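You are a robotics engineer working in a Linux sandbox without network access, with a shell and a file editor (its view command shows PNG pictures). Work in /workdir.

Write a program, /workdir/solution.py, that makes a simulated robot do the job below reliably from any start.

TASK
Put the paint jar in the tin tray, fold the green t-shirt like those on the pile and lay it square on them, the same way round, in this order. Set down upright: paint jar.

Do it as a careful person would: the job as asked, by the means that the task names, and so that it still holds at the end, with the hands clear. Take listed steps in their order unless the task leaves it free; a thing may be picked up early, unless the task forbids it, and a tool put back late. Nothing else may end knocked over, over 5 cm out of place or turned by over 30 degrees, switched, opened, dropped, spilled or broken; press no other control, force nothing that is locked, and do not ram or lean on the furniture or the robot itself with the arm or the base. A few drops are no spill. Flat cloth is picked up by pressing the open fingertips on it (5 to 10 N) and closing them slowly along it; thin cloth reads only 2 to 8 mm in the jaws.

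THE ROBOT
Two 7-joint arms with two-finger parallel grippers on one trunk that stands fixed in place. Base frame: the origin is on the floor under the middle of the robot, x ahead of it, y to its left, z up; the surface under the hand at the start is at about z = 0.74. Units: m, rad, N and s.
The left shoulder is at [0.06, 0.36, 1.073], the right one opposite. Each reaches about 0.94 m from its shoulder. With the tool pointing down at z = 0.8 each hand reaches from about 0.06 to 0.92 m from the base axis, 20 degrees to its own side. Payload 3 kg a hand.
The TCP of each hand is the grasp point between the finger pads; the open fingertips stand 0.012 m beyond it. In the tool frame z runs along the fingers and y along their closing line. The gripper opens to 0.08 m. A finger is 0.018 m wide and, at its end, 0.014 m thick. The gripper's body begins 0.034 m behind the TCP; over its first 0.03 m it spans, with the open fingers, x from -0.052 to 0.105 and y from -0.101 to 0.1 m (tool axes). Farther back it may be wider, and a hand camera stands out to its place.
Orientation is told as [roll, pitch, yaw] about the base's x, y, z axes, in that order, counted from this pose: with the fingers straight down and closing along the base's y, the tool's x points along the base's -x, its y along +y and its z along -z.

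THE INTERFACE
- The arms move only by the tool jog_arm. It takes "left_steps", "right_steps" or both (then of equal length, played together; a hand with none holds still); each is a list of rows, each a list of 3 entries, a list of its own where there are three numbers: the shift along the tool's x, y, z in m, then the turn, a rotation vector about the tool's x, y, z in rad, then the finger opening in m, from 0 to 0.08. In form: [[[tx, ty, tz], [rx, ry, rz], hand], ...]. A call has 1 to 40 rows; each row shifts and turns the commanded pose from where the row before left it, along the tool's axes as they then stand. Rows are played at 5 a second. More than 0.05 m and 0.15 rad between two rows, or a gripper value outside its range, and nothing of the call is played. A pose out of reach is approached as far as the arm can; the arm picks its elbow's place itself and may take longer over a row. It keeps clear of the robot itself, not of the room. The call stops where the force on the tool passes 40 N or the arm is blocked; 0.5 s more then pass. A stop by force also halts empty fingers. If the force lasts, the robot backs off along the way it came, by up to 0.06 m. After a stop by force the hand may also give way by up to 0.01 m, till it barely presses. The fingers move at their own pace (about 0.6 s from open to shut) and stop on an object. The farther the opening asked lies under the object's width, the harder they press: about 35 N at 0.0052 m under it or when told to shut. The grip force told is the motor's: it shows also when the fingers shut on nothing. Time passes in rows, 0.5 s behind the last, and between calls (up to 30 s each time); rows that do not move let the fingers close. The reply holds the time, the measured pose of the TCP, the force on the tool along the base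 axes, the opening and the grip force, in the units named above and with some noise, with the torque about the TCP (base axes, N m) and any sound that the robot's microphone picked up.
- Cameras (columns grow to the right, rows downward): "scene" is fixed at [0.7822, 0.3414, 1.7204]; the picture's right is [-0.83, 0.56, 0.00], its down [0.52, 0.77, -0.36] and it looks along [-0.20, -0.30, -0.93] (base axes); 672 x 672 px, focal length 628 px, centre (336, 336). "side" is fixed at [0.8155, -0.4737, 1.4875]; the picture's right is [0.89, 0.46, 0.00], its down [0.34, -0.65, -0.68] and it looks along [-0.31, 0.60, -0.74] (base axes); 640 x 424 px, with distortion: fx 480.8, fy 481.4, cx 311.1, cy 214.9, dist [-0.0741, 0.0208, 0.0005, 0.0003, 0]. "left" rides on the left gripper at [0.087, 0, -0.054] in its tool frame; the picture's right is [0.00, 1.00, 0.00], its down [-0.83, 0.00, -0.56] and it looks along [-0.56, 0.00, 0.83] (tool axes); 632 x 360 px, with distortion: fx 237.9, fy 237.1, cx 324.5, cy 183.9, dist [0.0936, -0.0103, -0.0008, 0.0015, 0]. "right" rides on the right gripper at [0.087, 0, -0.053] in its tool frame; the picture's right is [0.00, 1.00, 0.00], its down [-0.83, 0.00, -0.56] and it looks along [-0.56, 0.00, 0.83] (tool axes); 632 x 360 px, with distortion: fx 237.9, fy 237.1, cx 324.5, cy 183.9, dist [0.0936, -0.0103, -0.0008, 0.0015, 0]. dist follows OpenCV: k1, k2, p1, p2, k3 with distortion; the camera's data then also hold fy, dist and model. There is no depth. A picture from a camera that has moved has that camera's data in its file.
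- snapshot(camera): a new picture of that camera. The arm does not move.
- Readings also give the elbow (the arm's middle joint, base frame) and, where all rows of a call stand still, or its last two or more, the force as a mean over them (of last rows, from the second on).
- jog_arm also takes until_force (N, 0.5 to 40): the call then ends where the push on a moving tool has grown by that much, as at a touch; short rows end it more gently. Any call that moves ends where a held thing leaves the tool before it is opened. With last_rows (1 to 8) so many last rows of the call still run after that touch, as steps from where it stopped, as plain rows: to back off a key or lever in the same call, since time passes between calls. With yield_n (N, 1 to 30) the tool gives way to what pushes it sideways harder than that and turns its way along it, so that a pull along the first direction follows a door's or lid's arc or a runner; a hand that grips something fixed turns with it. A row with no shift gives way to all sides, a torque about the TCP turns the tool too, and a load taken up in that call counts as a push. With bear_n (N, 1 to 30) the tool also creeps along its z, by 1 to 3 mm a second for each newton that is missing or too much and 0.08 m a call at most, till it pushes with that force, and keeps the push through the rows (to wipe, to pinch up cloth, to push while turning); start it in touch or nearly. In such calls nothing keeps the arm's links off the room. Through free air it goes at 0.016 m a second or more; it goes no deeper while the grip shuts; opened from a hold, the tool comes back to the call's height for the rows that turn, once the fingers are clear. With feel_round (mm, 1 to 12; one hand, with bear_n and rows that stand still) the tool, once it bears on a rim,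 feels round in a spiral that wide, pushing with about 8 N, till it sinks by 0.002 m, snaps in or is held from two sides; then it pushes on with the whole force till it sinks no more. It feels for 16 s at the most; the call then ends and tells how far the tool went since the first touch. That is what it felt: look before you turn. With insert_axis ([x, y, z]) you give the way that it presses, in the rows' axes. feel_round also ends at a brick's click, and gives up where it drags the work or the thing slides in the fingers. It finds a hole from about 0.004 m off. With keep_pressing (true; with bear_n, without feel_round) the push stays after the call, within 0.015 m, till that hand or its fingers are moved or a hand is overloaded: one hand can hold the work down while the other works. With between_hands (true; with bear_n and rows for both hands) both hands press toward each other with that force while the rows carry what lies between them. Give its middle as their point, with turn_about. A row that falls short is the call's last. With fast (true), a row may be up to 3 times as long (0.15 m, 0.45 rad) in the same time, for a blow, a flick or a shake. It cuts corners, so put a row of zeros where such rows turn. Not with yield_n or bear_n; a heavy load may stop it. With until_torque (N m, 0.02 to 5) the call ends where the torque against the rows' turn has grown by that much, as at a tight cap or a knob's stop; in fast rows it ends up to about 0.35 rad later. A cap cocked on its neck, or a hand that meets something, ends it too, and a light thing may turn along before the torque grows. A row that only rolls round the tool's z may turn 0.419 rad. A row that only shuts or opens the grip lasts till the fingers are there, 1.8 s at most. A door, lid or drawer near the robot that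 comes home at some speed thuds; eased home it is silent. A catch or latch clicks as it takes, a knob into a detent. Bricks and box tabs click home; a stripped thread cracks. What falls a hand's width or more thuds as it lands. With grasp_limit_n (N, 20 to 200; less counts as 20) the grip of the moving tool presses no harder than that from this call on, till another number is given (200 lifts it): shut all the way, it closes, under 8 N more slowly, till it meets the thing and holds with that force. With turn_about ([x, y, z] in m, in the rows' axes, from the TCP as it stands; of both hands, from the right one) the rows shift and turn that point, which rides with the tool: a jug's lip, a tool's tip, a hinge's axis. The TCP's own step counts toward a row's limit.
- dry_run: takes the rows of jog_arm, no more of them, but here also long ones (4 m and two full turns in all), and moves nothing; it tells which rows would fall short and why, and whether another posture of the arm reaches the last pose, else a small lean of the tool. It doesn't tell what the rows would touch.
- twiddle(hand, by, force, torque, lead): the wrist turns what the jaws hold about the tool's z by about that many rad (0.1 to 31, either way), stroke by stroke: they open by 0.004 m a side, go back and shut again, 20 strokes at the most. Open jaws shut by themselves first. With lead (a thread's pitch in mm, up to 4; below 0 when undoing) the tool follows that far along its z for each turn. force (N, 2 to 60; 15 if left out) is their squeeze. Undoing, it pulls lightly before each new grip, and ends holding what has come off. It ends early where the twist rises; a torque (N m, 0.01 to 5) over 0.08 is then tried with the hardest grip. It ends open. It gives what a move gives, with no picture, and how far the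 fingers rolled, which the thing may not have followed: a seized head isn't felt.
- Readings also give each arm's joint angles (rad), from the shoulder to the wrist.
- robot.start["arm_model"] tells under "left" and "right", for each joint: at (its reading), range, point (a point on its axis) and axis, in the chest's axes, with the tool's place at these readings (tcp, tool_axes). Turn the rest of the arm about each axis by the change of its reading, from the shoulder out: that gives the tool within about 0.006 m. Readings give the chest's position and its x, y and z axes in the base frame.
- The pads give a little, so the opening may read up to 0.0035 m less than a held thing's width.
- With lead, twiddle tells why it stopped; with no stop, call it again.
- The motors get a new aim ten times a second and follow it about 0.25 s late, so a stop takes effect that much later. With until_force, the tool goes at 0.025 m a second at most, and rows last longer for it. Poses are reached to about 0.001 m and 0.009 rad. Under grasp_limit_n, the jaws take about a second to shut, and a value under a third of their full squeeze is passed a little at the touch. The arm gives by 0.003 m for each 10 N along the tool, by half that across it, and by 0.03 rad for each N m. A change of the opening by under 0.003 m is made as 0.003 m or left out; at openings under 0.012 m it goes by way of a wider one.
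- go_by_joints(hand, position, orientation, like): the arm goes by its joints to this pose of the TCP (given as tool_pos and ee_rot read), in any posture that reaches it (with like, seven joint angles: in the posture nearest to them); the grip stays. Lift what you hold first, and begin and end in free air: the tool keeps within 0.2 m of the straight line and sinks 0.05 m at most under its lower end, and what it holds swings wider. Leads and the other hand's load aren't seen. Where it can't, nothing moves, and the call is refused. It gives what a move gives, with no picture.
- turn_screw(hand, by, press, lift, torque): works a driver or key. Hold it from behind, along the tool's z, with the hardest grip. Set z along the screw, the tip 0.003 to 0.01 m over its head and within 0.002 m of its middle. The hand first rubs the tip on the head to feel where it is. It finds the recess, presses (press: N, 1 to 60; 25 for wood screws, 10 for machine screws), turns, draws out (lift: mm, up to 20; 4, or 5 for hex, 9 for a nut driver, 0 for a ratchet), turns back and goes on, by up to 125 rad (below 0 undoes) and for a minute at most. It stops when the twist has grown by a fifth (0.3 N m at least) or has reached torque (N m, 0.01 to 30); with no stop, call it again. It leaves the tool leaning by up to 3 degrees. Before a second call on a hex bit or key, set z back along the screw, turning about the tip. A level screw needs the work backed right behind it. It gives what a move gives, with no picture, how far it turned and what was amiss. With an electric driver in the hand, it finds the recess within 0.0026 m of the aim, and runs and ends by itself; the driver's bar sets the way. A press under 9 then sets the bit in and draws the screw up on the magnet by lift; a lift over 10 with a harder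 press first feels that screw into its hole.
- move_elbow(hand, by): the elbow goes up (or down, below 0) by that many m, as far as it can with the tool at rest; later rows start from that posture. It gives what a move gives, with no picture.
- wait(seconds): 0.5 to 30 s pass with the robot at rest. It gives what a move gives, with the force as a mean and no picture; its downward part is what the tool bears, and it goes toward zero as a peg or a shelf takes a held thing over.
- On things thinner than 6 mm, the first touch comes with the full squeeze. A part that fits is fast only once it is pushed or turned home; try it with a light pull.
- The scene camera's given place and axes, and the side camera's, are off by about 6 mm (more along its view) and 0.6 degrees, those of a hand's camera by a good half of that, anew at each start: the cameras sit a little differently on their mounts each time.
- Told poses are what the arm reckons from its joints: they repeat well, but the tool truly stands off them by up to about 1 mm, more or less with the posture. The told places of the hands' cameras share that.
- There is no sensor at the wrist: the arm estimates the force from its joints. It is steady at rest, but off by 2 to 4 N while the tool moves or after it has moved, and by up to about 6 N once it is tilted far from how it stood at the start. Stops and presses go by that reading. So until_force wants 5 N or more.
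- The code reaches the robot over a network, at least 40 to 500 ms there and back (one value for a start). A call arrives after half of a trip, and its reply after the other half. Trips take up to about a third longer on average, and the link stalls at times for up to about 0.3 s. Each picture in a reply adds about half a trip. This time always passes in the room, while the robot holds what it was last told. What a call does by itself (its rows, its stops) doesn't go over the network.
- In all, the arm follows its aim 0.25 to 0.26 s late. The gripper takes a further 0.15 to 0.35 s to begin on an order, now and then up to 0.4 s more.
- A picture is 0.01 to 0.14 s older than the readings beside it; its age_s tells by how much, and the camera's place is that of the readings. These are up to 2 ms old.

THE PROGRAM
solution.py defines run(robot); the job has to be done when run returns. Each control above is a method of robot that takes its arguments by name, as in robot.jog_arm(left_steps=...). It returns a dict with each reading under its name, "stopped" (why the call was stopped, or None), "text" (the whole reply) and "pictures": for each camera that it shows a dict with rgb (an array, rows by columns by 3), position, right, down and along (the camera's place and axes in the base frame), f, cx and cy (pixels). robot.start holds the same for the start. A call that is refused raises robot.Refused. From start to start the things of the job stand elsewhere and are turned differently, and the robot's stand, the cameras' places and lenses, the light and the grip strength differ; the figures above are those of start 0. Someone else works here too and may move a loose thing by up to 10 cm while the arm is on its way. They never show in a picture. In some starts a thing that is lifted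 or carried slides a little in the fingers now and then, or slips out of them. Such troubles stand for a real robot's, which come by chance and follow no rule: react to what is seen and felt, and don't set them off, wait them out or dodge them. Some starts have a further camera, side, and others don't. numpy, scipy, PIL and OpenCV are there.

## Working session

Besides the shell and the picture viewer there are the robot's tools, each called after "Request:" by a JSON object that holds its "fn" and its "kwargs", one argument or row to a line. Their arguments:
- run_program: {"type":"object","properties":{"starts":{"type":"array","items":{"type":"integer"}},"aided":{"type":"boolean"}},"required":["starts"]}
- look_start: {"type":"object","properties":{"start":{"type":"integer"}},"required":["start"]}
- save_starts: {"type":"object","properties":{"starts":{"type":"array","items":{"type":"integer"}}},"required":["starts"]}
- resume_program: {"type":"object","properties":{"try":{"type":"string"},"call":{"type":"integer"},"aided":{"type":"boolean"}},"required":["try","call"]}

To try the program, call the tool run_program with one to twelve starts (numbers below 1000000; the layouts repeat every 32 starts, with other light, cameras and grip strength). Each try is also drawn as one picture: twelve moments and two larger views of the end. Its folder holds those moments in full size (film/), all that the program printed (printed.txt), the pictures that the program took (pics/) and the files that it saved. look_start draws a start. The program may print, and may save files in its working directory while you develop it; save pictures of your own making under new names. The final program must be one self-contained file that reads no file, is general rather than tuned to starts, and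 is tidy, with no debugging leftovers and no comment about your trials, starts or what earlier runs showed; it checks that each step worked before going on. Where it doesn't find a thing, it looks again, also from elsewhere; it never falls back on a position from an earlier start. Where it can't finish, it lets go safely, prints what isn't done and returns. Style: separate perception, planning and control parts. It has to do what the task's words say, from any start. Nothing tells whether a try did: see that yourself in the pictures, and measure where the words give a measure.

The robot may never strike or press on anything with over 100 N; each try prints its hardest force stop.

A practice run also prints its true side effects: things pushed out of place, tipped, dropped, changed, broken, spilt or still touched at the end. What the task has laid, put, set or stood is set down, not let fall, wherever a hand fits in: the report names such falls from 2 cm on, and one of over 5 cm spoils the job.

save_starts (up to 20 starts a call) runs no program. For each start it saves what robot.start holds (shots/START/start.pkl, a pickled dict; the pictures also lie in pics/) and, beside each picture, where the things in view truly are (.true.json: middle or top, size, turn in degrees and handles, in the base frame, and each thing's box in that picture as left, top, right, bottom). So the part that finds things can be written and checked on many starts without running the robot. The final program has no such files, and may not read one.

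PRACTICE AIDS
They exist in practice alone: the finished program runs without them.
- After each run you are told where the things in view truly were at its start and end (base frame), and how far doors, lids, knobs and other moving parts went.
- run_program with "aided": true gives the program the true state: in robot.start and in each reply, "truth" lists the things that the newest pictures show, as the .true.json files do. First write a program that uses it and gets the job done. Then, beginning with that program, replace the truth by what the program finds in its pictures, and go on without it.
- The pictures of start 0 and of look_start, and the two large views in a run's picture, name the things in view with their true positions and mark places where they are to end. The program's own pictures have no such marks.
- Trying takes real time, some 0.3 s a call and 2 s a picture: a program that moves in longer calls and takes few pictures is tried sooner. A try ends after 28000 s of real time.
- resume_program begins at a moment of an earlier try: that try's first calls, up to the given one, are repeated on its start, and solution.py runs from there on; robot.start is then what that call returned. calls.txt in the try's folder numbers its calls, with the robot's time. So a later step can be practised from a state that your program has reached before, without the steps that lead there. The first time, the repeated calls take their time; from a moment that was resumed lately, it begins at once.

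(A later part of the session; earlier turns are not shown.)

Request:
{"fn": "run_program", "kwargs": {
  "starts": [8,20,31,30,19,13,1,25,28,4,7,9],
  "aided": true
}}

```text
start 8: the program ran to its end; ended at 169 s after 85 calls; force stops 0; side effects: none; picture: runs/044_start8/film.png
truly, at the start (base frame, m): paint jar middle [0.715, 0.158, 0.764], turned -130.0 degrees; tin tray top [0.783, 0.349, 0.744], turned -92.0 degrees; green t-shirt middle [0.632, -0.173, 0.742], its own corners (two of the hem, then the upper outer ends) [[0.435, -0.379, 0.742], [0.374, -0.052, 0.742], [0.698, 0.096, 0.743], [0.791, -0.4, 0.743]], the middle of its top edge [0.831, -0.136, 0.742], 100% lying open; folded green t-shirt middle [0.523, 0.34, 0.771], turned -72.0 degrees; folded green t-shirt middle [0.525, 0.335, 0.75], turned -75.0 degrees; tin tray middle [0.783, 0.349, 0.75], turned -92.0 degrees
truly, at the end (base frame, m): paint jar middle [0.783, 0.354, 0.768], turned -131.0 degrees; tin tray top [0.783, 0.349, 0.744], turned -92.0 degrees; green t-shirt middle [0.514, 0.335, 0.794], its own corners (two of the hem, then the upper outer ends) [[0.599, 0.441, 0.783], [0.625, 0.281, 0.796], [0.544, 0.332, 0.789], [0.532, 0.295, 0.783]], the middle of its top edge [0.611, 0.382, 0.788], 27% lying open; folded green t-shirt middle [0.523, 0.34, 0.771], turned -72.0 degrees; folded green t-shirt middle [0.525, 0.335, 0.75], turned -75.0 degrees; tin tray middle [0.783, 0.349, 0.75], turned -92.0 degrees
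B(len 0.444 w 0.164 0.182) B(len 0.222 w 0.174 0.181) [-3. -4. -1.] [-1.  4. -0.]

start 20: the program ran to its end; ended at 153 s after 84 calls; force stops 0; side effects: none; picture: runs/044_start20/film.png
truly, at the start (base frame, m): paint jar middle [0.787, 0.154, 0.764], turned 171.0 degrees; tin tray top [0.82, 0.343, 0.744], turned -57.0 degrees; green t-shirt middle [0.605, -0.183, 0.742], its own corners (two of the hem, then the upper outer ends) [[0.379, -0.357, 0.742], [0.368, -0.025, 0.742], [0.711, 0.073, 0.743], [0.729, -0.431, 0.743]], the middle of its top edge [0.808, -0.176, 0.742], 100% lying open; folded green t-shirt middle [0.516, 0.228, 0.771], turned -81.0 degrees; folded green t-shirt middle [0.518, 0.226, 0.75], turned -83.0 degrees; tin tray middle [0.82, 0.343, 0.75], turned -57.0 degrees
truly, at the end (base frame, m): paint jar middle [0.816, 0.339, 0.768], turned 170.0 degrees; tin tray top [0.82, 0.343, 0.744], turned -57.0 degrees; green t-shirt middle [0.503, 0.22, 0.793], its own corners (two of the hem, then the upper outer ends) [[0.599, 0.303, 0.783], [0.605, 0.163, 0.784], [0.52, 0.285, 0.795], [0.524, 0.173, 0.783]], the middle of its top edge [0.608, 0.246, 0.788], 27% lying open; folded green t-shirt middle [0.516, 0.228, 0.771], turned -81.0 degrees; folded green t-shirt middle [0.518, 0.226, 0.75], turned -83.0 degrees
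B(len 0.441 w 0.170 0.177) B(len 0.222 w 0.177 0.177) [-2.  3. -1.] [-2.  7. -1.]

start 31: the program ran to its end; ended at 152 s after 91 calls; force stops 0; side effects: none; picture: runs/044_start31/film.png
truly, at the start (base frame, m): paint jar middle [0.769, 0.119, 0.764], turned 55.0 degrees; tin tray top [0.719, 0.353, 0.744], turned -125.0 degrees; green t-shirt middle [0.55, -0.159, 0.742], its own corners (two of the hem, then the upper outer ends) [[0.341, -0.353, 0.742], [0.3, -0.023, 0.742], [0.633, 0.105, 0.743], [0.695, -0.396, 0.743]], the middle of its top edge [0.751, -0.134, 0.742], 100% lying open; folded green t-shirt middle [0.419, 0.309, 0.771], turned -93.0 degrees; folded green t-shirt middle [0.417, 0.298, 0.75], turned -96.0 degrees; tin tray middle [0.719, 0.353, 0.75], turned -125.0 degrees
truly, at the end (base frame, m): paint jar middle [0.72, 0.352, 0.768], turned 56.0 degrees; tin tray top [0.719, 0.353, 0.744], turned -125.0 degrees; green t-shirt middle [0.408, 0.303, 0.794], its own corners (two of the hem, then the upper outer ends) [[0.509, 0.368, 0.783], [0.5, 0.222, 0.788], [0.423, 0.305, 0.79], [0.42, 0.28, 0.783]], the middle of its top edge [0.521, 0.302, 0.784], 29% lying open; folded green t-shirt middle [0.419, 0.309, 0.771], turned -93.0 degrees; folded green t-shirt middle [0.417, 0.298, 0.75], turned -96.0 degrees
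B(len 0.438 w 0.175 0.183) B(len 0.223 w 0.182 0.183) [-5.  2. -2.] [-1.  2. -0.]

start 30: the program ran to its end; ended at 154 s after 83 calls; force stops 0; side effects: none; picture: runs/044_start30/film.png
truly, at the start (base frame, m): paint jar middle [0.715, 0.168, 0.764], turned -178.0 degrees; tin tray top [0.843, 0.34, 0.744], turned -130.0 degrees; green t-shirt middle [0.599, -0.161, 0.742], its own corners (two of the hem, then the upper outer ends) [[0.381, -0.344, 0.742], [0.355, -0.012, 0.742], [0.694, 0.1, 0.743], [0.733, -0.403, 0.743]], the middle of its top edge [0.801, -0.145, 0.742], 100% lying open; folded green t-shirt middle [0.529, 0.238, 0.771], turned -77.0 degrees; folded green t-shirt middle [0.531, 0.236, 0.75], turned -79.0 degrees; tin tray middle [0.843, 0.34, 0.75], turned -130.0 degrees
truly, at the end (base frame, m): paint jar middle [0.844, 0.336, 0.768], turned -179.0 degrees; tin tray top [0.843, 0.34, 0.744], turned -130.0 degrees; green t-shirt middle [0.52, 0.225, 0.794], its own corners (two of the hem, then the upper outer ends) [[0.602, 0.298, 0.783], [0.628, 0.175, 0.788], [0.535, 0.256, 0.798], [0.499, 0.22, 0.783]], the middle of its top edge [0.624, 0.261, 0.783], 27% lying open; folded green t-shirt middle [0.529, 0.238, 0.771], turned -77.0 degrees; folded green t-shirt middle [0.531, 0.236, 0.75], turned -79.0 degrees
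B(len 0.437 w 0.172 0.184) B(len 0.219 w 0.179 0.184) [-0.  5. -0.] [-1.  5. -0.]

start 19: the program ran to its end; ended at 158 s after 98 calls; force stops 0; side effects: none; picture: runs/044_start19/film.png
truly, at the start (base frame, m): paint jar middle [0.795, 0.205, 0.764], turned -115.0 degrees; tin tray top [0.767, 0.369, 0.744], turned -86.0 degrees; green t-shirt middle [0.633, -0.155, 0.742], its own corners (two of the hem, then the upper outer ends) [[0.475, -0.393, 0.742], [0.357, -0.081, 0.742], [0.651, 0.122, 0.743], [0.829, -0.351, 0.743]], the middle of its top edge [0.822, -0.083, 0.742], 100% lying open; folded green t-shirt middle [0.486, 0.224, 0.771], turned -84.0 degrees; folded green t-shirt middle [0.488, 0.219, 0.75], turned -87.0 degrees; tin tray middle [0.767, 0.369, 0.75], turned -86.0 degrees
truly, at the end (base frame, m): paint jar middle [0.772, 0.37, 0.768], turned -114.0 degrees; tin tray top [0.767, 0.369, 0.744], turned -86.0 degrees; green t-shirt middle [0.476, 0.208, 0.794], its own corners (two of the hem, then the upper outer ends) [[0.576, 0.281, 0.783], [0.577, 0.138, 0.787], [0.517, 0.192, 0.789], [0.502, 0.165, 0.783]], the middle of its top edge [0.586, 0.233, 0.784], 27% lying open; folded green t-shirt middle [0.486, 0.224, 0.771], turned -84.0 degrees; folded green t-shirt middle [0.488, 0.219, 0.75], turned -87.0 degrees
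B(len 0.431 w 0.161 0.177) B(len 0.217 w 0.172 0.176) [-3. -2. -1.] [-3. -4. -1.]

start 13: the program ran to its end; ended at 143 s after 84 calls; force stops 0; side effects: none; picture: runs/044_start13/film.png
truly, at the start (base frame, m): paint jar middle [0.626, 0.203, 0.764], turned -127.0 degrees; tin tray top [0.683, 0.376, 0.744], turned -113.0 degrees; green t-shirt middle [0.494, -0.108, 0.742], its own corners (two of the hem, then the upper outer ends) [[0.27, -0.284, 0.742], [0.256, 0.049, 0.742], [0.598, 0.149, 0.743], [0.619, -0.355, 0.743]], the middle of its top edge [0.697, -0.099, 0.742], 100% lying open; folded green t-shirt middle [0.427, 0.287, 0.771], turned -96.0 degrees; tin tray middle [0.683, 0.376, 0.75], turned -113.0 degrees; folded green t-shirt middle [0.424, 0.273, 0.75], turned -99.0 degrees
truly, at the end (base frame, m): paint jar middle [0.688, 0.373, 0.768], turned -127.0 degrees; tin tray top [0.683, 0.376, 0.744], turned -113.0 degrees; green t-shirt middle [0.415, 0.284, 0.793], its own corners (two of the hem, then the upper outer ends) [[0.526, 0.314, 0.783], [0.515, 0.214, 0.787], [0.439, 0.266, 0.791], [0.428, 0.23, 0.783]], the middle of its top edge [0.521, 0.283, 0.79], 27% lying open; folded green t-shirt middle [0.427, 0.287, 0.771], turned -96.0 degrees; folded green t-shirt middle [0.424, 0.273, 0.75], turned -99.0 degrees; tin tray middle [0.683, 0.376, 0.75], turned -113.0 degrees
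B(len 0.446 w 0.173 0.185) B(len 0.218 w 0.186 0.186) [-2.  2. -1.] [-3.  1. -1.]

start 1: the program ran to its end; ended at 166 s after 90 calls; force stops 0; side effects: none; picture: runs/044_start1/film.png
truly, at the start (base frame, m): paint jar middle [0.612, 0.181, 0.764], turned -23.0 degrees; tin tray top [0.837, 0.258, 0.744], turned -104.0 degrees; green t-shirt middle [0.628, -0.182, 0.742], its own corners (two of the hem, then the upper outer ends) [[0.427, -0.384, 0.742], [0.372, -0.056, 0.742], [0.7, 0.086, 0.743], [0.783, -0.412, 0.743]], the middle of its top edge [0.828, -0.149, 0.742], 100% lying open; folded green t-shirt middle [0.538, 0.379, 0.771], turned -89.0 degrees; folded green t-shirt middle [0.537, 0.37, 0.75], turned -92.0 degrees; tin tray middle [0.837, 0.258, 0.75], turned -104.0 degrees
truly, at the end (base frame, m): paint jar middle [0.838, 0.255, 0.768], turned -24.0 degrees; tin tray top [0.837, 0.258, 0.744], turned -104.0 degrees; green t-shirt middle [0.528, 0.383, 0.793], its own corners (two of the hem, then the upper outer ends) [[0.634, 0.462, 0.782], [0.609, 0.284, 0.785], [0.56, 0.397, 0.79], [0.558, 0.357, 0.783]], the middle of its top edge [0.641, 0.38, 0.783], 29% lying open; folded green t-shirt middle [0.538, 0.379, 0.771], turned -89.0 degrees; folded green t-shirt middle [0.537, 0.37, 0.75], turned -92.0 degrees
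B(len 0.449 w 0.179 0.181) B(len 0.232 w 0.186 0.180) [-3.  1. -1.] [-2.  3. -1.]

start 25: the program ran to its end; ended at 166 s after 84 calls; force stops 0; side effects: none; picture: runs/044_start25/film.png
truly, at the start (base frame, m): paint jar middle [0.701, 0.183, 0.764], turned 18.0 degrees; tin tray top [0.723, 0.324, 0.744], turned -75.0 degrees; green t-shirt middle [0.511, -0.137, 0.742], its own corners (two of the hem, then the upper outer ends) [[0.273, -0.295, 0.742], [0.286, 0.038, 0.742], [0.636, 0.11, 0.743], [0.616, -0.394, 0.743]], the middle of its top edge [0.714, -0.145, 0.742], 100% lying open; folded green t-shirt middle [0.431, 0.298, 0.771], turned -86.0 degrees; folded green t-shirt middle [0.433, 0.292, 0.75], turned -88.0 degrees; tin tray middle [0.723, 0.324, 0.75], turned -75.0 degrees
truly, at the end (base frame, m): paint jar middle [0.721, 0.321, 0.768], turned 18.0 degrees; tin tray top [0.723, 0.324, 0.744], turned -75.0 degrees; green t-shirt middle [0.42, 0.287, 0.793], its own corners (two of the hem, then the upper outer ends) [[0.522, 0.353, 0.783], [0.515, 0.213, 0.793], [0.449, 0.283, 0.79], [0.434, 0.24, 0.783]], the middle of its top edge [0.529, 0.311, 0.787], 27% lying open; folded green t-shirt middle [0.431, 0.298, 0.771], turned -86.0 degrees; folded green t-shirt middle [0.433, 0.292, 0.75], turned -88.0 degrees
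B(len 0.432 w 0.163 0.179) B(len 0.216 w 0.176 0.178) [-3.  1. -1.] [-5.  3. -2.]

start 28: the program ran to its end; ended at 155 s after 85 calls; force stops 0; side effects: none; picture: runs/044_start28/film.png
truly, at the start (base frame, m): paint jar middle [0.674, 0.169, 0.764], turned 141.0 degrees; tin tray top [0.675, 0.388, 0.744], turned -114.0 degrees; green t-shirt middle [0.529, -0.177, 0.742], its own corners (two of the hem, then the upper outer ends) [[0.3, -0.347, 0.742], [0.295, -0.014, 0.742], [0.64, 0.077, 0.743], [0.648, -0.428, 0.743]], the middle of its top edge [0.732, -0.174, 0.742], 100% lying open; folded green t-shirt middle [0.43, 0.283, 0.771], turned -102.0 degrees; folded green t-shirt middle [0.427, 0.272, 0.75], turned -105.0 degrees; tin tray middle [0.675, 0.388, 0.75], turned -114.0 degrees
truly, at the end (base frame, m): paint jar middle [0.679, 0.387, 0.768], turned 140.0 degrees; tin tray top [0.675, 0.388, 0.744], turned -114.0 degrees; green t-shirt middle [0.419, 0.284, 0.795], its own corners (two of the hem, then the upper outer ends) [[0.537, 0.325, 0.783], [0.482, 0.194, 0.787], [0.453, 0.242, 0.794], [0.389, 0.287, 0.783]], the middle of its top edge [0.525, 0.276, 0.788], 27% lying open; folded green t-shirt middle [0.43, 0.283, 0.771], turned -102.0 degrees; folded green t-shirt middle [0.427, 0.272, 0.75], turned -105.0 degrees; tin tray middle [0.675, 0.388, 0.75], turned -114.0 degrees
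B(len 0.432 w 0.161 0.179) B(len 0.217 w 0.178 0.179) [-0.  1. -0.] [ 1. -3.  0.]

start 4: the program ran to its end; ended at 162 s after 92 calls; force stops 0; side effects: none; picture: runs/044_start4/film.png
truly, at the start (base frame, m): paint jar middle [0.697, 0.277, 0.764], turned -109.0 degrees; tin tray top [0.767, 0.484, 0.744], turned -104.0 degrees; green t-shirt middle [0.614, -0.089, 0.742], its own corners (two of the hem, then the upper outer ends) [[0.4, -0.278, 0.742], [0.367, 0.054, 0.742], [0.704, 0.173, 0.743], [0.753, -0.329, 0.743]], the middle of its top edge [0.816, -0.07, 0.742], 100% lying open; folded green t-shirt middle [0.498, 0.408, 0.771], turned -90.0 degrees; folded green t-shirt middle [0.496, 0.399, 0.75], turned -93.0 degrees
truly, at the end (base frame, m): paint jar middle [0.77, 0.483, 0.768], turned -109.0 degrees; tin tray top [0.767, 0.484, 0.744], turned -104.0 degrees; green t-shirt middle [0.483, 0.401, 0.793], its own corners (two of the hem, then the upper outer ends) [[0.574, 0.445, 0.783], [0.574, 0.34, 0.787], [0.528, 0.372, 0.792], [0.497, 0.353, 0.783]], the middle of its top edge [0.591, 0.417, 0.784], 26% lying open; folded green t-shirt middle [0.498, 0.408, 0.771], turned -90.0 degrees; folded green t-shirt middle [0.496, 0.399, 0.75], turned -93.0 degrees; tin tray middle [0.767, 0.484, 0.75], turned -104.0 degrees
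B(len 0.445 w 0.167 0.182) B(len 0.223 w 0.176 0.182) [-3.  1. -1.] [ 1. -1.  0.]

start 7: the program ran to its end; ended at 186 s after 88 calls; force stops 0; side effects: none; picture: runs/044_start7/film.png
truly, at the start (base frame, m): paint jar middle [0.613, 0.112, 0.764], turned 14.0 degrees; tin tray top [0.773, 0.364, 0.744], turned -80.0 degrees; green t-shirt middle [0.693, -0.156, 0.742], its own corners (two of the hem, then the upper outer ends) [[0.466, -0.328, 0.742], [0.458, 0.005, 0.742], [0.802, 0.099, 0.743], [0.814, -0.405, 0.743]], the middle of its top edge [0.896, -0.151, 0.742], 100% lying open; folded green t-shirt middle [0.51, 0.316, 0.771], turned -83.0 degrees; folded green t-shirt middle [0.512, 0.312, 0.75], turned -86.0 degrees; tin tray middle [0.773, 0.364, 0.75], turned -80.0 degrees
truly, at the end (base frame, m): paint jar middle [0.773, 0.361, 0.768], turned 15.0 degrees; tin tray top [0.773, 0.364, 0.744], turned -80.0 degrees; green t-shirt middle [0.498, 0.31, 0.793], its own corners (two of the hem, then the upper outer ends) [[0.594, 0.383, 0.783], [0.59, 0.261, 0.789], [0.545, 0.287, 0.796], [0.52, 0.27, 0.783]], the middle of its top edge [0.605, 0.34, 0.784], 28% lying open; folded green t-shirt middle [0.51, 0.316, 0.771], turned -83.0 degrees; folded green t-shirt middle [0.512, 0.312, 0.75], turned -86.0 degrees; tin tray middle [0.773, 0.364, 0.75], turned -80.0 degrees
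B(len 0.442 w 0.171 0.185) B(len 0.226 w 0.181 0.183) [-1.  3. -0.] [-1.  5. -0.]

start 9: the program ran to its end; ended at 182 s after 89 calls; force stops 0; side effects: none; picture: runs/044_start9/film.png
truly, at the start (base frame, m): paint jar middle [0.743, 0.203, 0.764], turned -86.0 degrees; tin tray top [0.742, 0.406, 0.744], turned -95.0 degrees; green t-shirt middle [0.558, -0.112, 0.742], its own corners (two of the hem, then the upper outer ends) [[0.351, -0.308, 0.742], [0.307, 0.022, 0.742], [0.639, 0.153, 0.743], [0.705, -0.347, 0.743]], the middle of its top edge [0.759, -0.085, 0.742], 100% lying open; folded green t-shirt middle [0.484, 0.356, 0.771], turned -79.0 degrees; folded green t-shirt middle [0.486, 0.354, 0.75], turned -82.0 degrees; tin tray middle [0.742, 0.406, 0.75], turned -95.0 degrees
truly, at the end (base frame, m): paint jar middle [0.745, 0.403, 0.768], turned -86.0 degrees; tin tray top [0.742, 0.406, 0.744], turned -95.0 degrees; green t-shirt middle [0.475, 0.35, 0.793], its own corners (two of the hem, then the upper outer ends) [[0.549, 0.402, 0.783], [0.573, 0.321, 0.786], [0.528, 0.314, 0.798], [0.509, 0.322, 0.783]], the middle of its top edge [0.589, 0.376, 0.783], 29% lying open; folded green t-shirt middle [0.484, 0.356, 0.771], turned -79.0 degrees; folded green t-shirt middle [0.486, 0.354, 0.75], turned -82.0 degrees; tin tray middle [0.742, 0.406, 0.75], turned -95.0 degrees
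B(len 0.439 w 0.168 0.182) B(len 0.225 w 0.180 0.186) [-6.  2. -2.] [-1. -3. -0.]
```

```bash
cd /workdir && python3 tw.py last | cut -c5-; python3 tq.py last; python3 vv.py last pile0,pile-1
```

```text
  1 hem 3.4 3.6 edge 5.6 4.6 packet hem R  182, -66 L  177,  68 | laid hem   97,  77   70,-103 neck  102,  -4 ext 223
  4 hem 3.3 4.4 edge 3.0 5.9 / 7.8 7.4 packet hem R  183, -69 L  176,  54 | laid hem   74,  39   75, -67 neck   90,  15 ext 187
  7 hem 3.5 4.3 edge 5.9 6.6 packet hem R  188, -66 L  179,  59 | laid hem   91,  58   71, -60 neck   96,  18 ext 193
  8 hem 4.6 4.3 edge 7.9 6.6 packet hem R  190, -45 L  177,  77 | laid hem  103,  72   79, -79 neck   96,  19 ext 193
  9 hem 4.3 4.3 edge 6.2 6.2 packet hem R  188, -72 L  188,  51 | laid hem   72,  32   81, -49 neck  104,   0 ext 188
 13 hem 3.4 3.6 edge 5.5 4.1 packet hem R  180, -70 L  193,  59 | laid hem   94,  38   94, -62 neck   92,  15 ext 185
 19 hem 4.3 4.3 edge 8.3 6.3 packet hem R  190, -58 L  184,  67 | laid hem   95,  47   80, -90 neck   98,  -1 ext 193
 20 hem 3.9 3.7 edge 8.0 5.5 packet hem R  180, -64 L  180,  64 | laid hem   93,  61   76, -77 neck   95,  12 ext 187
 25 hem 7.2 4.0 edge 8.6 5.8 packet hem R  200, -34 L  178,  72 | laid hem   92,  55   78, -85 neck   96,  14 ext 195
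 28 hem 3.0 4.4 edge 8.1 5.9 packet hem R  195, -52 L  169,  65 | laid hem   95,  64   69, -75 neck   92,  17 ext 193
 30 hem 3.7 3.7 edge 8.6 5.9 packet hem R  187, -65 L  180,  65 | laid hem   86,  44   83, -84 neck   96,   8 ext 193
 31 hem 4.5 4.2 edge 8.7 6.6 packet hem R  183, -67 L  187,  63 | laid hem   87,  63   85, -82 neck  101,  -1 ext 202
  1 FL   88  106 FR   71 -109 NL  -94   89 NR -104  -83 rect 181 216 ext 215 193 neck  103    0 top 34
  4 FL   74   97 FR   89  -88 NL -106   73 NR -104  -97 rect 186 195 ext 195 196 neck   92    9 top 36
  7 FL   86   97 FR   94  -83 NL -122   78 NR  -91 -109 rect 190 209 ext 206 216 neck   97   12 top 33
  8 FL   90   98 FR   88  -95 NL  -97   78 NR  -97  -97 rect 188 196 ext 196 188 neck   96   12 top 35
  9 FL   89   99 FR   96  -89 NL -111   76 NR  -94 -103 rect 188 202 ext 203 208 neck  106    0 top 34
 13 FL   94   89 FR   93  -99 NL  -99   82 NR -101  -95 rect 189 195 ext 189 195 neck   93    5 top 33
 19 FL   87   86 FR   86 -103 NL -103   62 NR -101 -107 rect 189 193 ext 194 190 neck  100   -1 top 35
 20 FL   87   91 FR   85  -93 NL -103   75 NR  -94  -99 rect 184 191 ext 190 190 neck   93    3 top 33
 25 FL   81   92 FR   88 -100 NL -100   71 NR  -95 -102 rect 183 193 ext 195 188 neck   98    6 top 34
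 28 FL   89   94 FR   90 -103 NL  -89   78 NR -102  -92 rect 192 197 ext 198 192 neck   94   12 top 40
 30 FL   84   87 FR   91 -103 NL -105   60 NR  -90 -113 rect 190 191 ext 200 196 neck   97    1 top 42
 31 FL   80  103 FR   89 -103 NL -102   77 NR -100 -102 rect 190 207 ext 206 191 neck  102   -1 top 36
avg FL   86   95 FR   88  -97 NL -102   75 NR  -98 -100 rect 187 199 ext 199 195 neck   98    4 top 36
 sd FL    4    6 FR    6    7 NL    8    7 NR    4    7 rect   3   7 ext   7   8 neck    4    5 top 2
```

View /workdir/tmp/a.png

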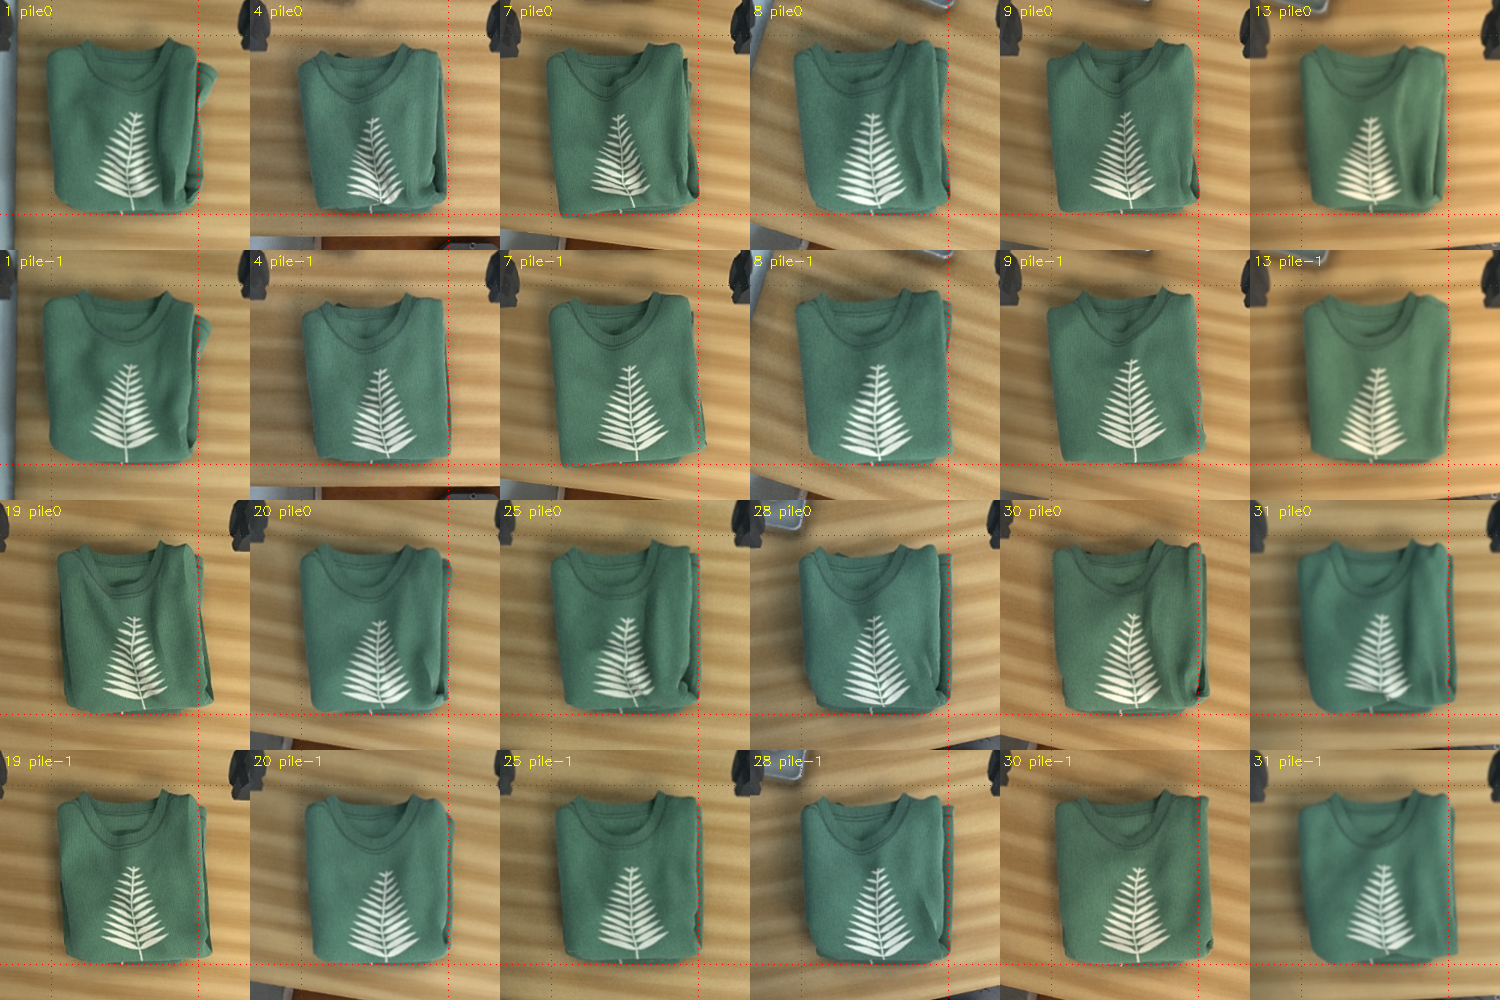

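```bash
cd /workdir; ls; cat mk.sh; wc -l src/*.py; cat src/a_head.py src/b_see.py
```

```text
cs.py
dev
ed.py
mk.sh
pics
runs
shots
solution.py
src
src_032
start0
tc.py
te.py
th.py
tj.py
tmp
tools_montage.py
tp.py
tq.py
tr.py
ts.py
tt.py
tw.py
v.py
vc.py
vf.py
vg.py
vh.py
vv.py
vx.py
vz.py
#!/bin/bash
# mk.sh [extra dev files]
cd /workdir; cat src/a_head.py src/b_see.py src/c_plan.py src/d_ctl.py src/e_job.py "$@" > solution.py; python3 -m pyflakes solution.py 2>/dev/null | grep -v "imported but\|redefinition"; python3 -c "import ast;ast.parse(open('solution.py').read())"
  119 src/a_head.py
  246 src/b_see.py
  312 src/c_plan.py
  138 src/d_ctl.py
  305 src/e_job.py
   58 src/z_dbg.py
 1178 total
"""Put the paint jar in the tin tray, then fold the t-shirt and lay it on the pile.

The shirt lies face down.  Its sides are folded in, its hem is folded up to the collar, and
both hands turn the packet over like a page on to the pile, where it is stroked smooth.

Parts: geometry, perception (hand cameras), planning (poses and paths), control, the job.
"""
from collections import namedtuple

import cv2
import numpy as np
from scipy import ndimage
from scipy.optimize import least_squares
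from scipy.spatial.transform import Rotation

# The things of the job (m).  On a garment u runs from the hem to the collar and v to the left.
TABLE_Z = 0.74
JAR_WIDTH, JAR_HEIGHT, LID_HEIGHT = 0.044, 0.048, 0.014
TRAY_SIDE, TRAY_HEIGHT, TRAY_FLOOR = 0.12, 0.02, 0.004
PILE_LENGTH, PILE_WIDTH, PILE_Z = 0.229, 0.189, TABLE_Z + 0.042
PILE_TAPER = 0.08
HEM_HALF, SHIRT_LENGTH = 0.165, 0.444
SHIRT_HALF = [(0.0, HEM_HALF), (0.259, HEM_HALF), (0.25, 0.204), (0.335, 0.259), (0.398, 0.156), (0.431, 0.071),
              (SHIRT_LENGTH, 0.053), (0.429, 0.01)]
PILE_HALF = [(-0.114, 0.06), (-0.1, 0.081), (0.0, 0.089), (0.08, 0.09), (0.089, 0.083), (0.105, 0.05), (0.095, 0.01)]
SHIRT_OUTLINE, PILE_OUTLINE = (np.array(half + [(u, -v) for u, v in half[::-1]]) for half in (SHIRT_HALF, PILE_HALF))

# The robot (m, rad).
HANDS = ("left", "right")
SIDE = {"left": 1, "right": -1}
SHOULDER = {"left": np.array([0.06, 0.36, 1.073]), "right": np.array([0.06, -0.36, 1.073])}
UPPER_ARM, FOREARM, WRIST_OFFSET, HAND_LENGTH = 0.327, 0.393, 0.088, 0.207
FOREARM_KINK = 0.211
FINGERTIP, FINGER_THICKNESS, OPEN = 0.012, 0.014, 0.08
HAND_BODY = np.array([(x, side * y, z) for x, y in ((0.035, 0.101), (-0.035, 0.101), (0.105, 0.03))
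                      for side in (1, -1) for z in (-0.034, -0.07)])


class Unfinished(Exception):
    """A step of the job could not be done."""


# ---------------------------------------------------------------------------------------------
# Geometry
# ---------------------------------------------------------------------------------------------
UP = np.array([0.0, 0.0, 1.0])


class Frame:
    """A level frame on the table: an origin and the heading of its u axis."""

    def __init__(self, origin, yaw=0.0):
        self.origin = np.array([origin[0], origin[1], 0.0])
        self.yaw = float(yaw)
        self.u = np.array([np.cos(yaw), np.sin(yaw), 0.0])
        self.v = np.cross(UP, self.u)

    def at(self, u, v, z=0.0):
        return self.origin + np.multiply.outer(u, self.u) + np.multiply.outer(v, self.v) + z * UP

    def local(self, point):
        return (point - self.origin) @ self.u, (point - self.origin) @ self.v

    def shifted(self, u, v=0.0, yaw=0.0):
        return Frame(self.at(u, v), self.yaw + yaw)


BASE = Frame((0.0, 0.0))


class Pose(namedtuple("Pose", "point axes opening")):
    """A hand's grasp point, its tool axes (columns) and the opening asked of its fingers."""

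    @classmethod
    def by_tip(cls, tip, axes, opening=0.0):
        return cls(tip - FINGERTIP * axes[:, 2], axes, opening)

    @property
    def tip(self):
        return self.point + FINGERTIP * self.axes[:, 2]

    def moved(self, shift):
        return self._replace(point=self.point + shift)

    def opened(self, opening):
        return self._replace(opening=opening)

    def turn_to(self, other):
        """The rotation vector, in this pose's axes, that gives the other's."""
        return Rotation.from_matrix(self.axes.T @ other.axes).as_rotvec()

    def toward(self, other, share):
        axes = self.axes @ Rotation.from_rotvec(share * self.turn_to(other)).as_matrix()
        return Pose(self.point + share * (other.point - self.point), axes, other.opening)


def rectangle(length, width):
    return np.array([(-1, -1), (-1, 1), (1, 1), (1, -1)]) * (length / 2, width / 2)


def level_distance(a, b):
    return float(np.hypot(a[0] - b[0], a[1] - b[1]))


def tool_axes(yaw=0.0, pitch=0.0, roll=0.0):
    """The tool's axes (columns) for an orientation as the robot tells it."""
    return Rotation.from_euler("xyz", [roll, pitch, yaw]).as_matrix() @ np.diag([-1.0, 1.0, -1.0])


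def lean(direction, angle):
    """The turn that swings downward fingers toward a level direction."""
    return Rotation.from_rotvec(np.cross(direction, UP) * angle).as_matrix()


def leaning(frame, forward=0.0, leftward=0.0):
    """The axes of a hand square to a frame, its fingers swung along u and then along v."""
    return lean(frame.v, leftward) @ lean(frame.u, forward) @ tool_axes(frame.yaw)


# ---------------------------------------------------------------------------------------------
# Perception
# ---------------------------------------------------------------------------------------------
TABLE_AREA = ((0.2, 1.05), (-0.6, 0.75))


def project(camera, points):
    """Pixels of points in the base frame; those out of the lens's field land off the picture."""
    offset = points - camera["position"]
    depth = np.maximum(offset @ camera["along"], 1e-3)
    x, y = offset @ camera["right"] / depth, offset @ camera["down"] / depth
    k1, k2, p1, p2, k3 = camera.get("dist", np.zeros(5))
    r2 = np.minimum(x * x + y * y, 3.0)
    gain = 1 + r2 * (k1 + r2 * (k2 + r2 * k3))
    column = camera["f"] * (x * gain + 2 * p1 * x * y + p2 * (r2 + 2 * x * x)) + camera["cx"]
    row = camera.get("fy", camera["f"]) * (y * gain + p1 * (r2 + 2 * y * y) + 2 * p2 * x * y) + camera["cy"]
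    return np.where(r2 < 3.0, column, -9).astype(np.float32), np.where(r2 < 3.0, row, -9).astype(np.float32)


class View:
    """A hand camera's picture.  Colours are taken relative to the table's wood, which cancels
    the light and the camera's cast."""

    def __init__(self, picture, opening):
        self.camera = picture
        rgb = cv2.GaussianBlur(picture["rgb"].astype(np.float32), (0, 0), 0.8) + 4
        red, green, blue = np.moveaxis(np.log(rgb), -1, 0)
        rows, columns = np.indices(red.shape)
        between_fingers = np.abs(columns - picture["cx"]) < picture["f"] * opening / 0.25 * (opening > 0.06)
        clear = (rows < picture["cy"] + 0.24 * picture["f"]) | between_fingers
        tone = np.dstack([green - red, blue - green, np.log(rgb.sum(-1))])
        wooden = clear & (red - blue > 0.25) & (red - green < 0.55 * (red - blue)) & (red > green)
        tone -= np.median(tone[wooden if wooden.any() else clear], axis=0)
        self.layers = np.dstack([tone, clear]).astype(np.float32)


class TopView:
    """A view as it would look from straight above, true to scale at the height z."""

    def __init__(self, view, frame, z, area, cell=0.001):
        self.frame, self.cell = frame, cell
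        self.u, self.v = (np.arange(low, high, cell) for low, high in area)
        pixels = project(view.camera, frame.at(*np.meshgrid(self.u, self.v, indexing="ij"), z))
        greener, bluer, self.light, clear = np.moveaxis(cv2.remap(view.layers, *pixels, cv2.INTER_LINEAR), -1, 0)
        self.seen = clear > 0.99
        self.cloth = self.seen & (greener - 0.8 * bluer > 0.17) & (greener > 0.2)
        self.grey = self.seen & ~self.cloth & (greener + bluer > 0.4)
        self.dark = self.seen & ~self.cloth & (greener + bluer > 0.2) & (self.light < -0.5)
        self.wood = self.seen & (np.abs(greener) < 0.14) & (np.abs(bluer) < 0.2)

    def disc(self, diameter):
        size = int(diameter / self.cell) | 1
        return cv2.getStructuringElement(cv2.MORPH_ELLIPSE, (size, size))

    def solid(self, mask, speck=0.004, gap=0.008):
        """The mask without specks, cracks and holes."""
        mask = cv2.morphologyEx(mask.astype(np.uint8), cv2.MORPH_OPEN, self.disc(speck))
        return ndimage.binary_fill_holes(cv2.morphologyEx(mask, cv2.MORPH_CLOSE, self.disc(gap)))

    def index(self, u, v):
        return np.array([(u - self.u[0]) / self.cell, (v - self.v[0]) / self.cell])


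def placed(outline, u, v, yaw):
    cos, sin = np.cos(yaw), np.sin(yaw)
    return outline @ [[cos, sin], [-sin, cos]] + (u, v)


def search_outline(top, mask, outline, yaws):
    """The frame in which the outline best covers the mask and leaves a margin free, and a
    score for it (1 is perfect)."""
    signed = np.where(top.seen, np.where(mask, 1, -1), 0).astype(np.float32)
    middle = outline.mean(0)
    half = int((np.linalg.norm(outline - middle, axis=1).max() + 0.03) / top.cell)
    best = (None, -np.inf)
    for yaw in yaws:
        inside = np.zeros((2 * half + 1,) * 2, np.uint8)
        corners = placed(outline - middle, 0, 0, yaw)[:, ::-1] / top.cell + half
        cv2.fillPoly(inside, [np.round(corners).astype(np.int32)], 1)
        margin = cv2.dilate(inside, top.disc(0.04)) - inside
        pattern = (inside / inside.sum() - margin / margin.sum()).astype(np.float32) / 2
        scores = cv2.filter2D(signed, -1, pattern, borderType=cv2.BORDER_CONSTANT)
        i, j = np.unravel_index(scores.argmax(), scores.shape)
        if scores[i, j] > best[1]:
            best = (top.frame.shifted(top.u[i], top.v[j], yaw).shifted(*-middle), float(scores[i, j]))
    return best


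def fit_outline(top, mask, outline):
    """The frame, near the top view's own, that lays the outline on the mask's border, and the
    share of the outline that is seen on that border."""
    distance = (ndimage.distance_transform_edt(~mask) - ndimage.distance_transform_edt(mask)) * top.cell
    usable = cv2.erode(top.seen.astype(np.uint8), top.disc(0.016))
    rim = np.vstack([np.linspace(a, b, int(np.linalg.norm(b - a) / 0.004), endpoint=False)
                     for a, b in zip(outline, np.roll(outline, -1, axis=0))])
    visible = ndimage.map_coordinates(usable, top.index(*rim.T), order=0) > 0
    if visible.sum() < 10:
        return top.frame, 0.0

    def misfit(shift):
        return ndimage.map_coordinates(distance, top.index(*placed(rim[visible], *shift).T), order=1, mode="nearest")

    fit = least_squares(misfit, np.zeros(3), loss="soft_l1", f_scale=0.003, x_scale=[0.01, 0.01, 0.1])
    return top.frame.shifted(*fit.x), float((np.abs(fit.fun) < 0.008).sum() / len(rim))


def find_outline(view, select, z, outline, yaws, area=TABLE_AREA):
    """Where an outline lies at the height z, and how much of it was confirmed."""
    top = TopView(view, BASE, z, area, cell=0.004)
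    frame, score = search_outline(top, select(top), outline, yaws)
    if score < 0.45:
        return None, 0.0
    top = TopView(view, frame, z, list(zip(outline.min(0) - 0.04, outline.max(0) + 0.04)))
    return fit_outline(top, select(top), outline)


def cloth_of(top):
    return top.solid(top.cloth)


def metal_of(top):
    return top.solid(top.grey)


def around(point, radius):
    return [(point[0] - radius, point[0] + radius), (point[1] - radius, point[1] + radius)]


def find_shirt(view, least=0.6):
    """The frame at the middle of the open shirt's hem."""
    frame, share = find_outline(view, cloth_of, TABLE_Z + 0.004, SHIRT_OUTLINE, np.radians(np.arange(-180, 180, 6)))
    return frame if share >= least else None


def find_pile(view, least=0.5, area=TABLE_AREA):
    """The frame at the middle of the pile's top."""
    frame, share = find_outline(view, cloth_of, PILE_Z - 0.01, PILE_OUTLINE, np.radians(np.arange(-90, 90, 5)), area)
    return frame if share >= least else None


def find_tray(view, least=0.55, area=TABLE_AREA):
    outline = rectangle(TRAY_SIDE, TRAY_SIDE)
    frame, share = find_outline(view, metal_of, TABLE_Z + 0.016, outline, np.radians(np.arange(-45, 45, 6)), area)
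    return frame if share >= least else None


def find_jar(view, area=TABLE_AREA):
    """The middle of the upright jar, from its round black lid."""
    lid_z = TABLE_Z + JAR_HEIGHT - LID_HEIGHT / 3
    top = TopView(view, BASE, lid_z, area, cell=0.0015)
    labels, count = ndimage.label(top.solid(top.dark, speck=0.012))
    best, best_error = None, 1.0
    for label in range(1, count + 1):
        blob = labels == label
        if (cv2.dilate(blob.astype(np.uint8), top.disc(0.004)) & ~top.seen).any():
            continue
        i, j = np.nonzero(blob)
        points = np.stack([top.u[i], top.v[j]])
        middle = np.append(points.mean(1), lid_z)
        short, long = 4 * np.sqrt(np.maximum(np.linalg.eigvalsh(np.cov(points)), 0))
        sight = middle - view.camera["position"]
        rim = LID_HEIGHT / 2 * np.hypot(*sight[:2]) / abs(sight[2])
        error = max(abs(short - JAR_WIDTH) / 0.01, abs(long - JAR_WIDTH - rim) / (0.009 + rim))
        if error < best_error:
            best, best_error = middle * (1, 1, 0), error
    return best


def mount_error(poses, marks):
    """How far, in the tool's axes, a camera sits off its told place, from where it shows one
    mark in two poses that differ by a turn about the vertical."""
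    turn = poses[0].axes @ poses[1].axes.T
    error = np.append(np.linalg.solve((np.eye(3) - turn)[:2, :2], (marks[0] - marks[1])[:2]), 0.0)
    return poses[1].axes.T @ error if np.linalg.norm(error) < 0.02 else np.zeros(3)


def table_edge(view, start, direction):
    """How far the table is seen to go on from a point along a level direction."""
    frame = Frame(start, np.arctan2(direction[1], direction[0]))
    top = TopView(view, frame, TABLE_Z, ((0.0, 0.6), (-0.05, 0.05)), cell=0.002)
    return float(np.median([top.u[column].max(initial=0.0) for column in top.solid(top.wood, speck=0.008).T]))


class Band(namedtuple("Band", "frame length u left right")):
    """A shirt with its sides folded in: the frame at the middle of its near edge, its length,
    and its left and right edges (v) at each u."""

    def edges(self, low, high):
        part = (self.u >= low) & (self.u <= high)
        return float(np.median(self.left[part])), float(np.median(self.right[part]))

    def width(self, low, high):
        left, right = self.edges(low, high)
        return left - right


def trace_band(view, frame, z, length):
    """The outline, in the given frame, of the piece of cloth that lies along its u axis."""
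    top = TopView(view, frame, z, ((-0.1, length + 0.1), (-0.3, 0.3)))
    labels, _ = ndimage.label(cloth_of(top))
    along = labels[(top.u > 0) & (top.u < length)][:, np.abs(top.v) < 0.03]
    if (along > 0).mean() < 0.3:
        return None
    mask = labels == np.bincount(along[along > 0]).argmax()
    rows = mask.any(1)
    left, right = np.where(mask, top.v, -1).max(1)[rows], np.where(mask, top.v, 1).min(1)[rows]
    middle = mask[:, np.abs(top.v - np.median(left + right) / 2) < 0.03]
    near = np.median(top.u[middle.argmax(0)])
    return Band(frame.shifted(near), top.u[rows].max() - near, top.u[rows] - near, left, right)


def find_band(view, frame, z, length):
    """The same outline in its own frame."""
    band = trace_band(view, frame, z, length)
    if band is None or band.length < 0.12:
        return None
    body = (band.u > 0.03) & (band.u < band.length - 0.04)
    slope, offset = np.polyfit(band.u[body], (band.left + band.right)[body] / 2, 1)
    return trace_band(view, band.frame.shifted(0, offset, np.arctan(slope)), z, band.length)


def cloth_share(view, frame, z, area):
    """The share of the visible part of an area that cloth covers."""
    top = TopView(view, frame, z, area)
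    return top.cloth.sum() / max(top.seen.sum(), 1)


def find_print(view, frame, z):
    """The frame at the tip of the pale print on a folded shirt's front, if that is up."""
    top = TopView(view, frame, z, ((-0.11, 0.09), (-0.09, 0.09)))
    if top.cloth.mean() < 0.3:
        return None
    plain, palest = np.median(top.light[top.cloth]), np.percentile(top.light[top.cloth | top.grey], 99)
    pale = (top.cloth | top.grey) & (top.light > (plain + palest) / 2)
    labels, count = ndimage.label(top.solid(pale, speck=0.0, gap=0.012))
    if palest - plain < 0.2 or not count:
        return None
    i, j = np.nonzero(labels == np.bincount(labels[labels > 0]).argmax())
    if len(i) * top.cell ** 2 < 0.0015:
        return None
    rows = np.unique(i)
    rows = rows[rows > rows.max() - 0.085 / top.cell]
    slope, offset = np.polyfit(top.u[rows] - top.u[rows[-1]], [top.v[j[i == row]].mean() for row in rows], 1)
    return frame.shifted(top.u[rows[-1]], offset, np.arctan(slope))
```

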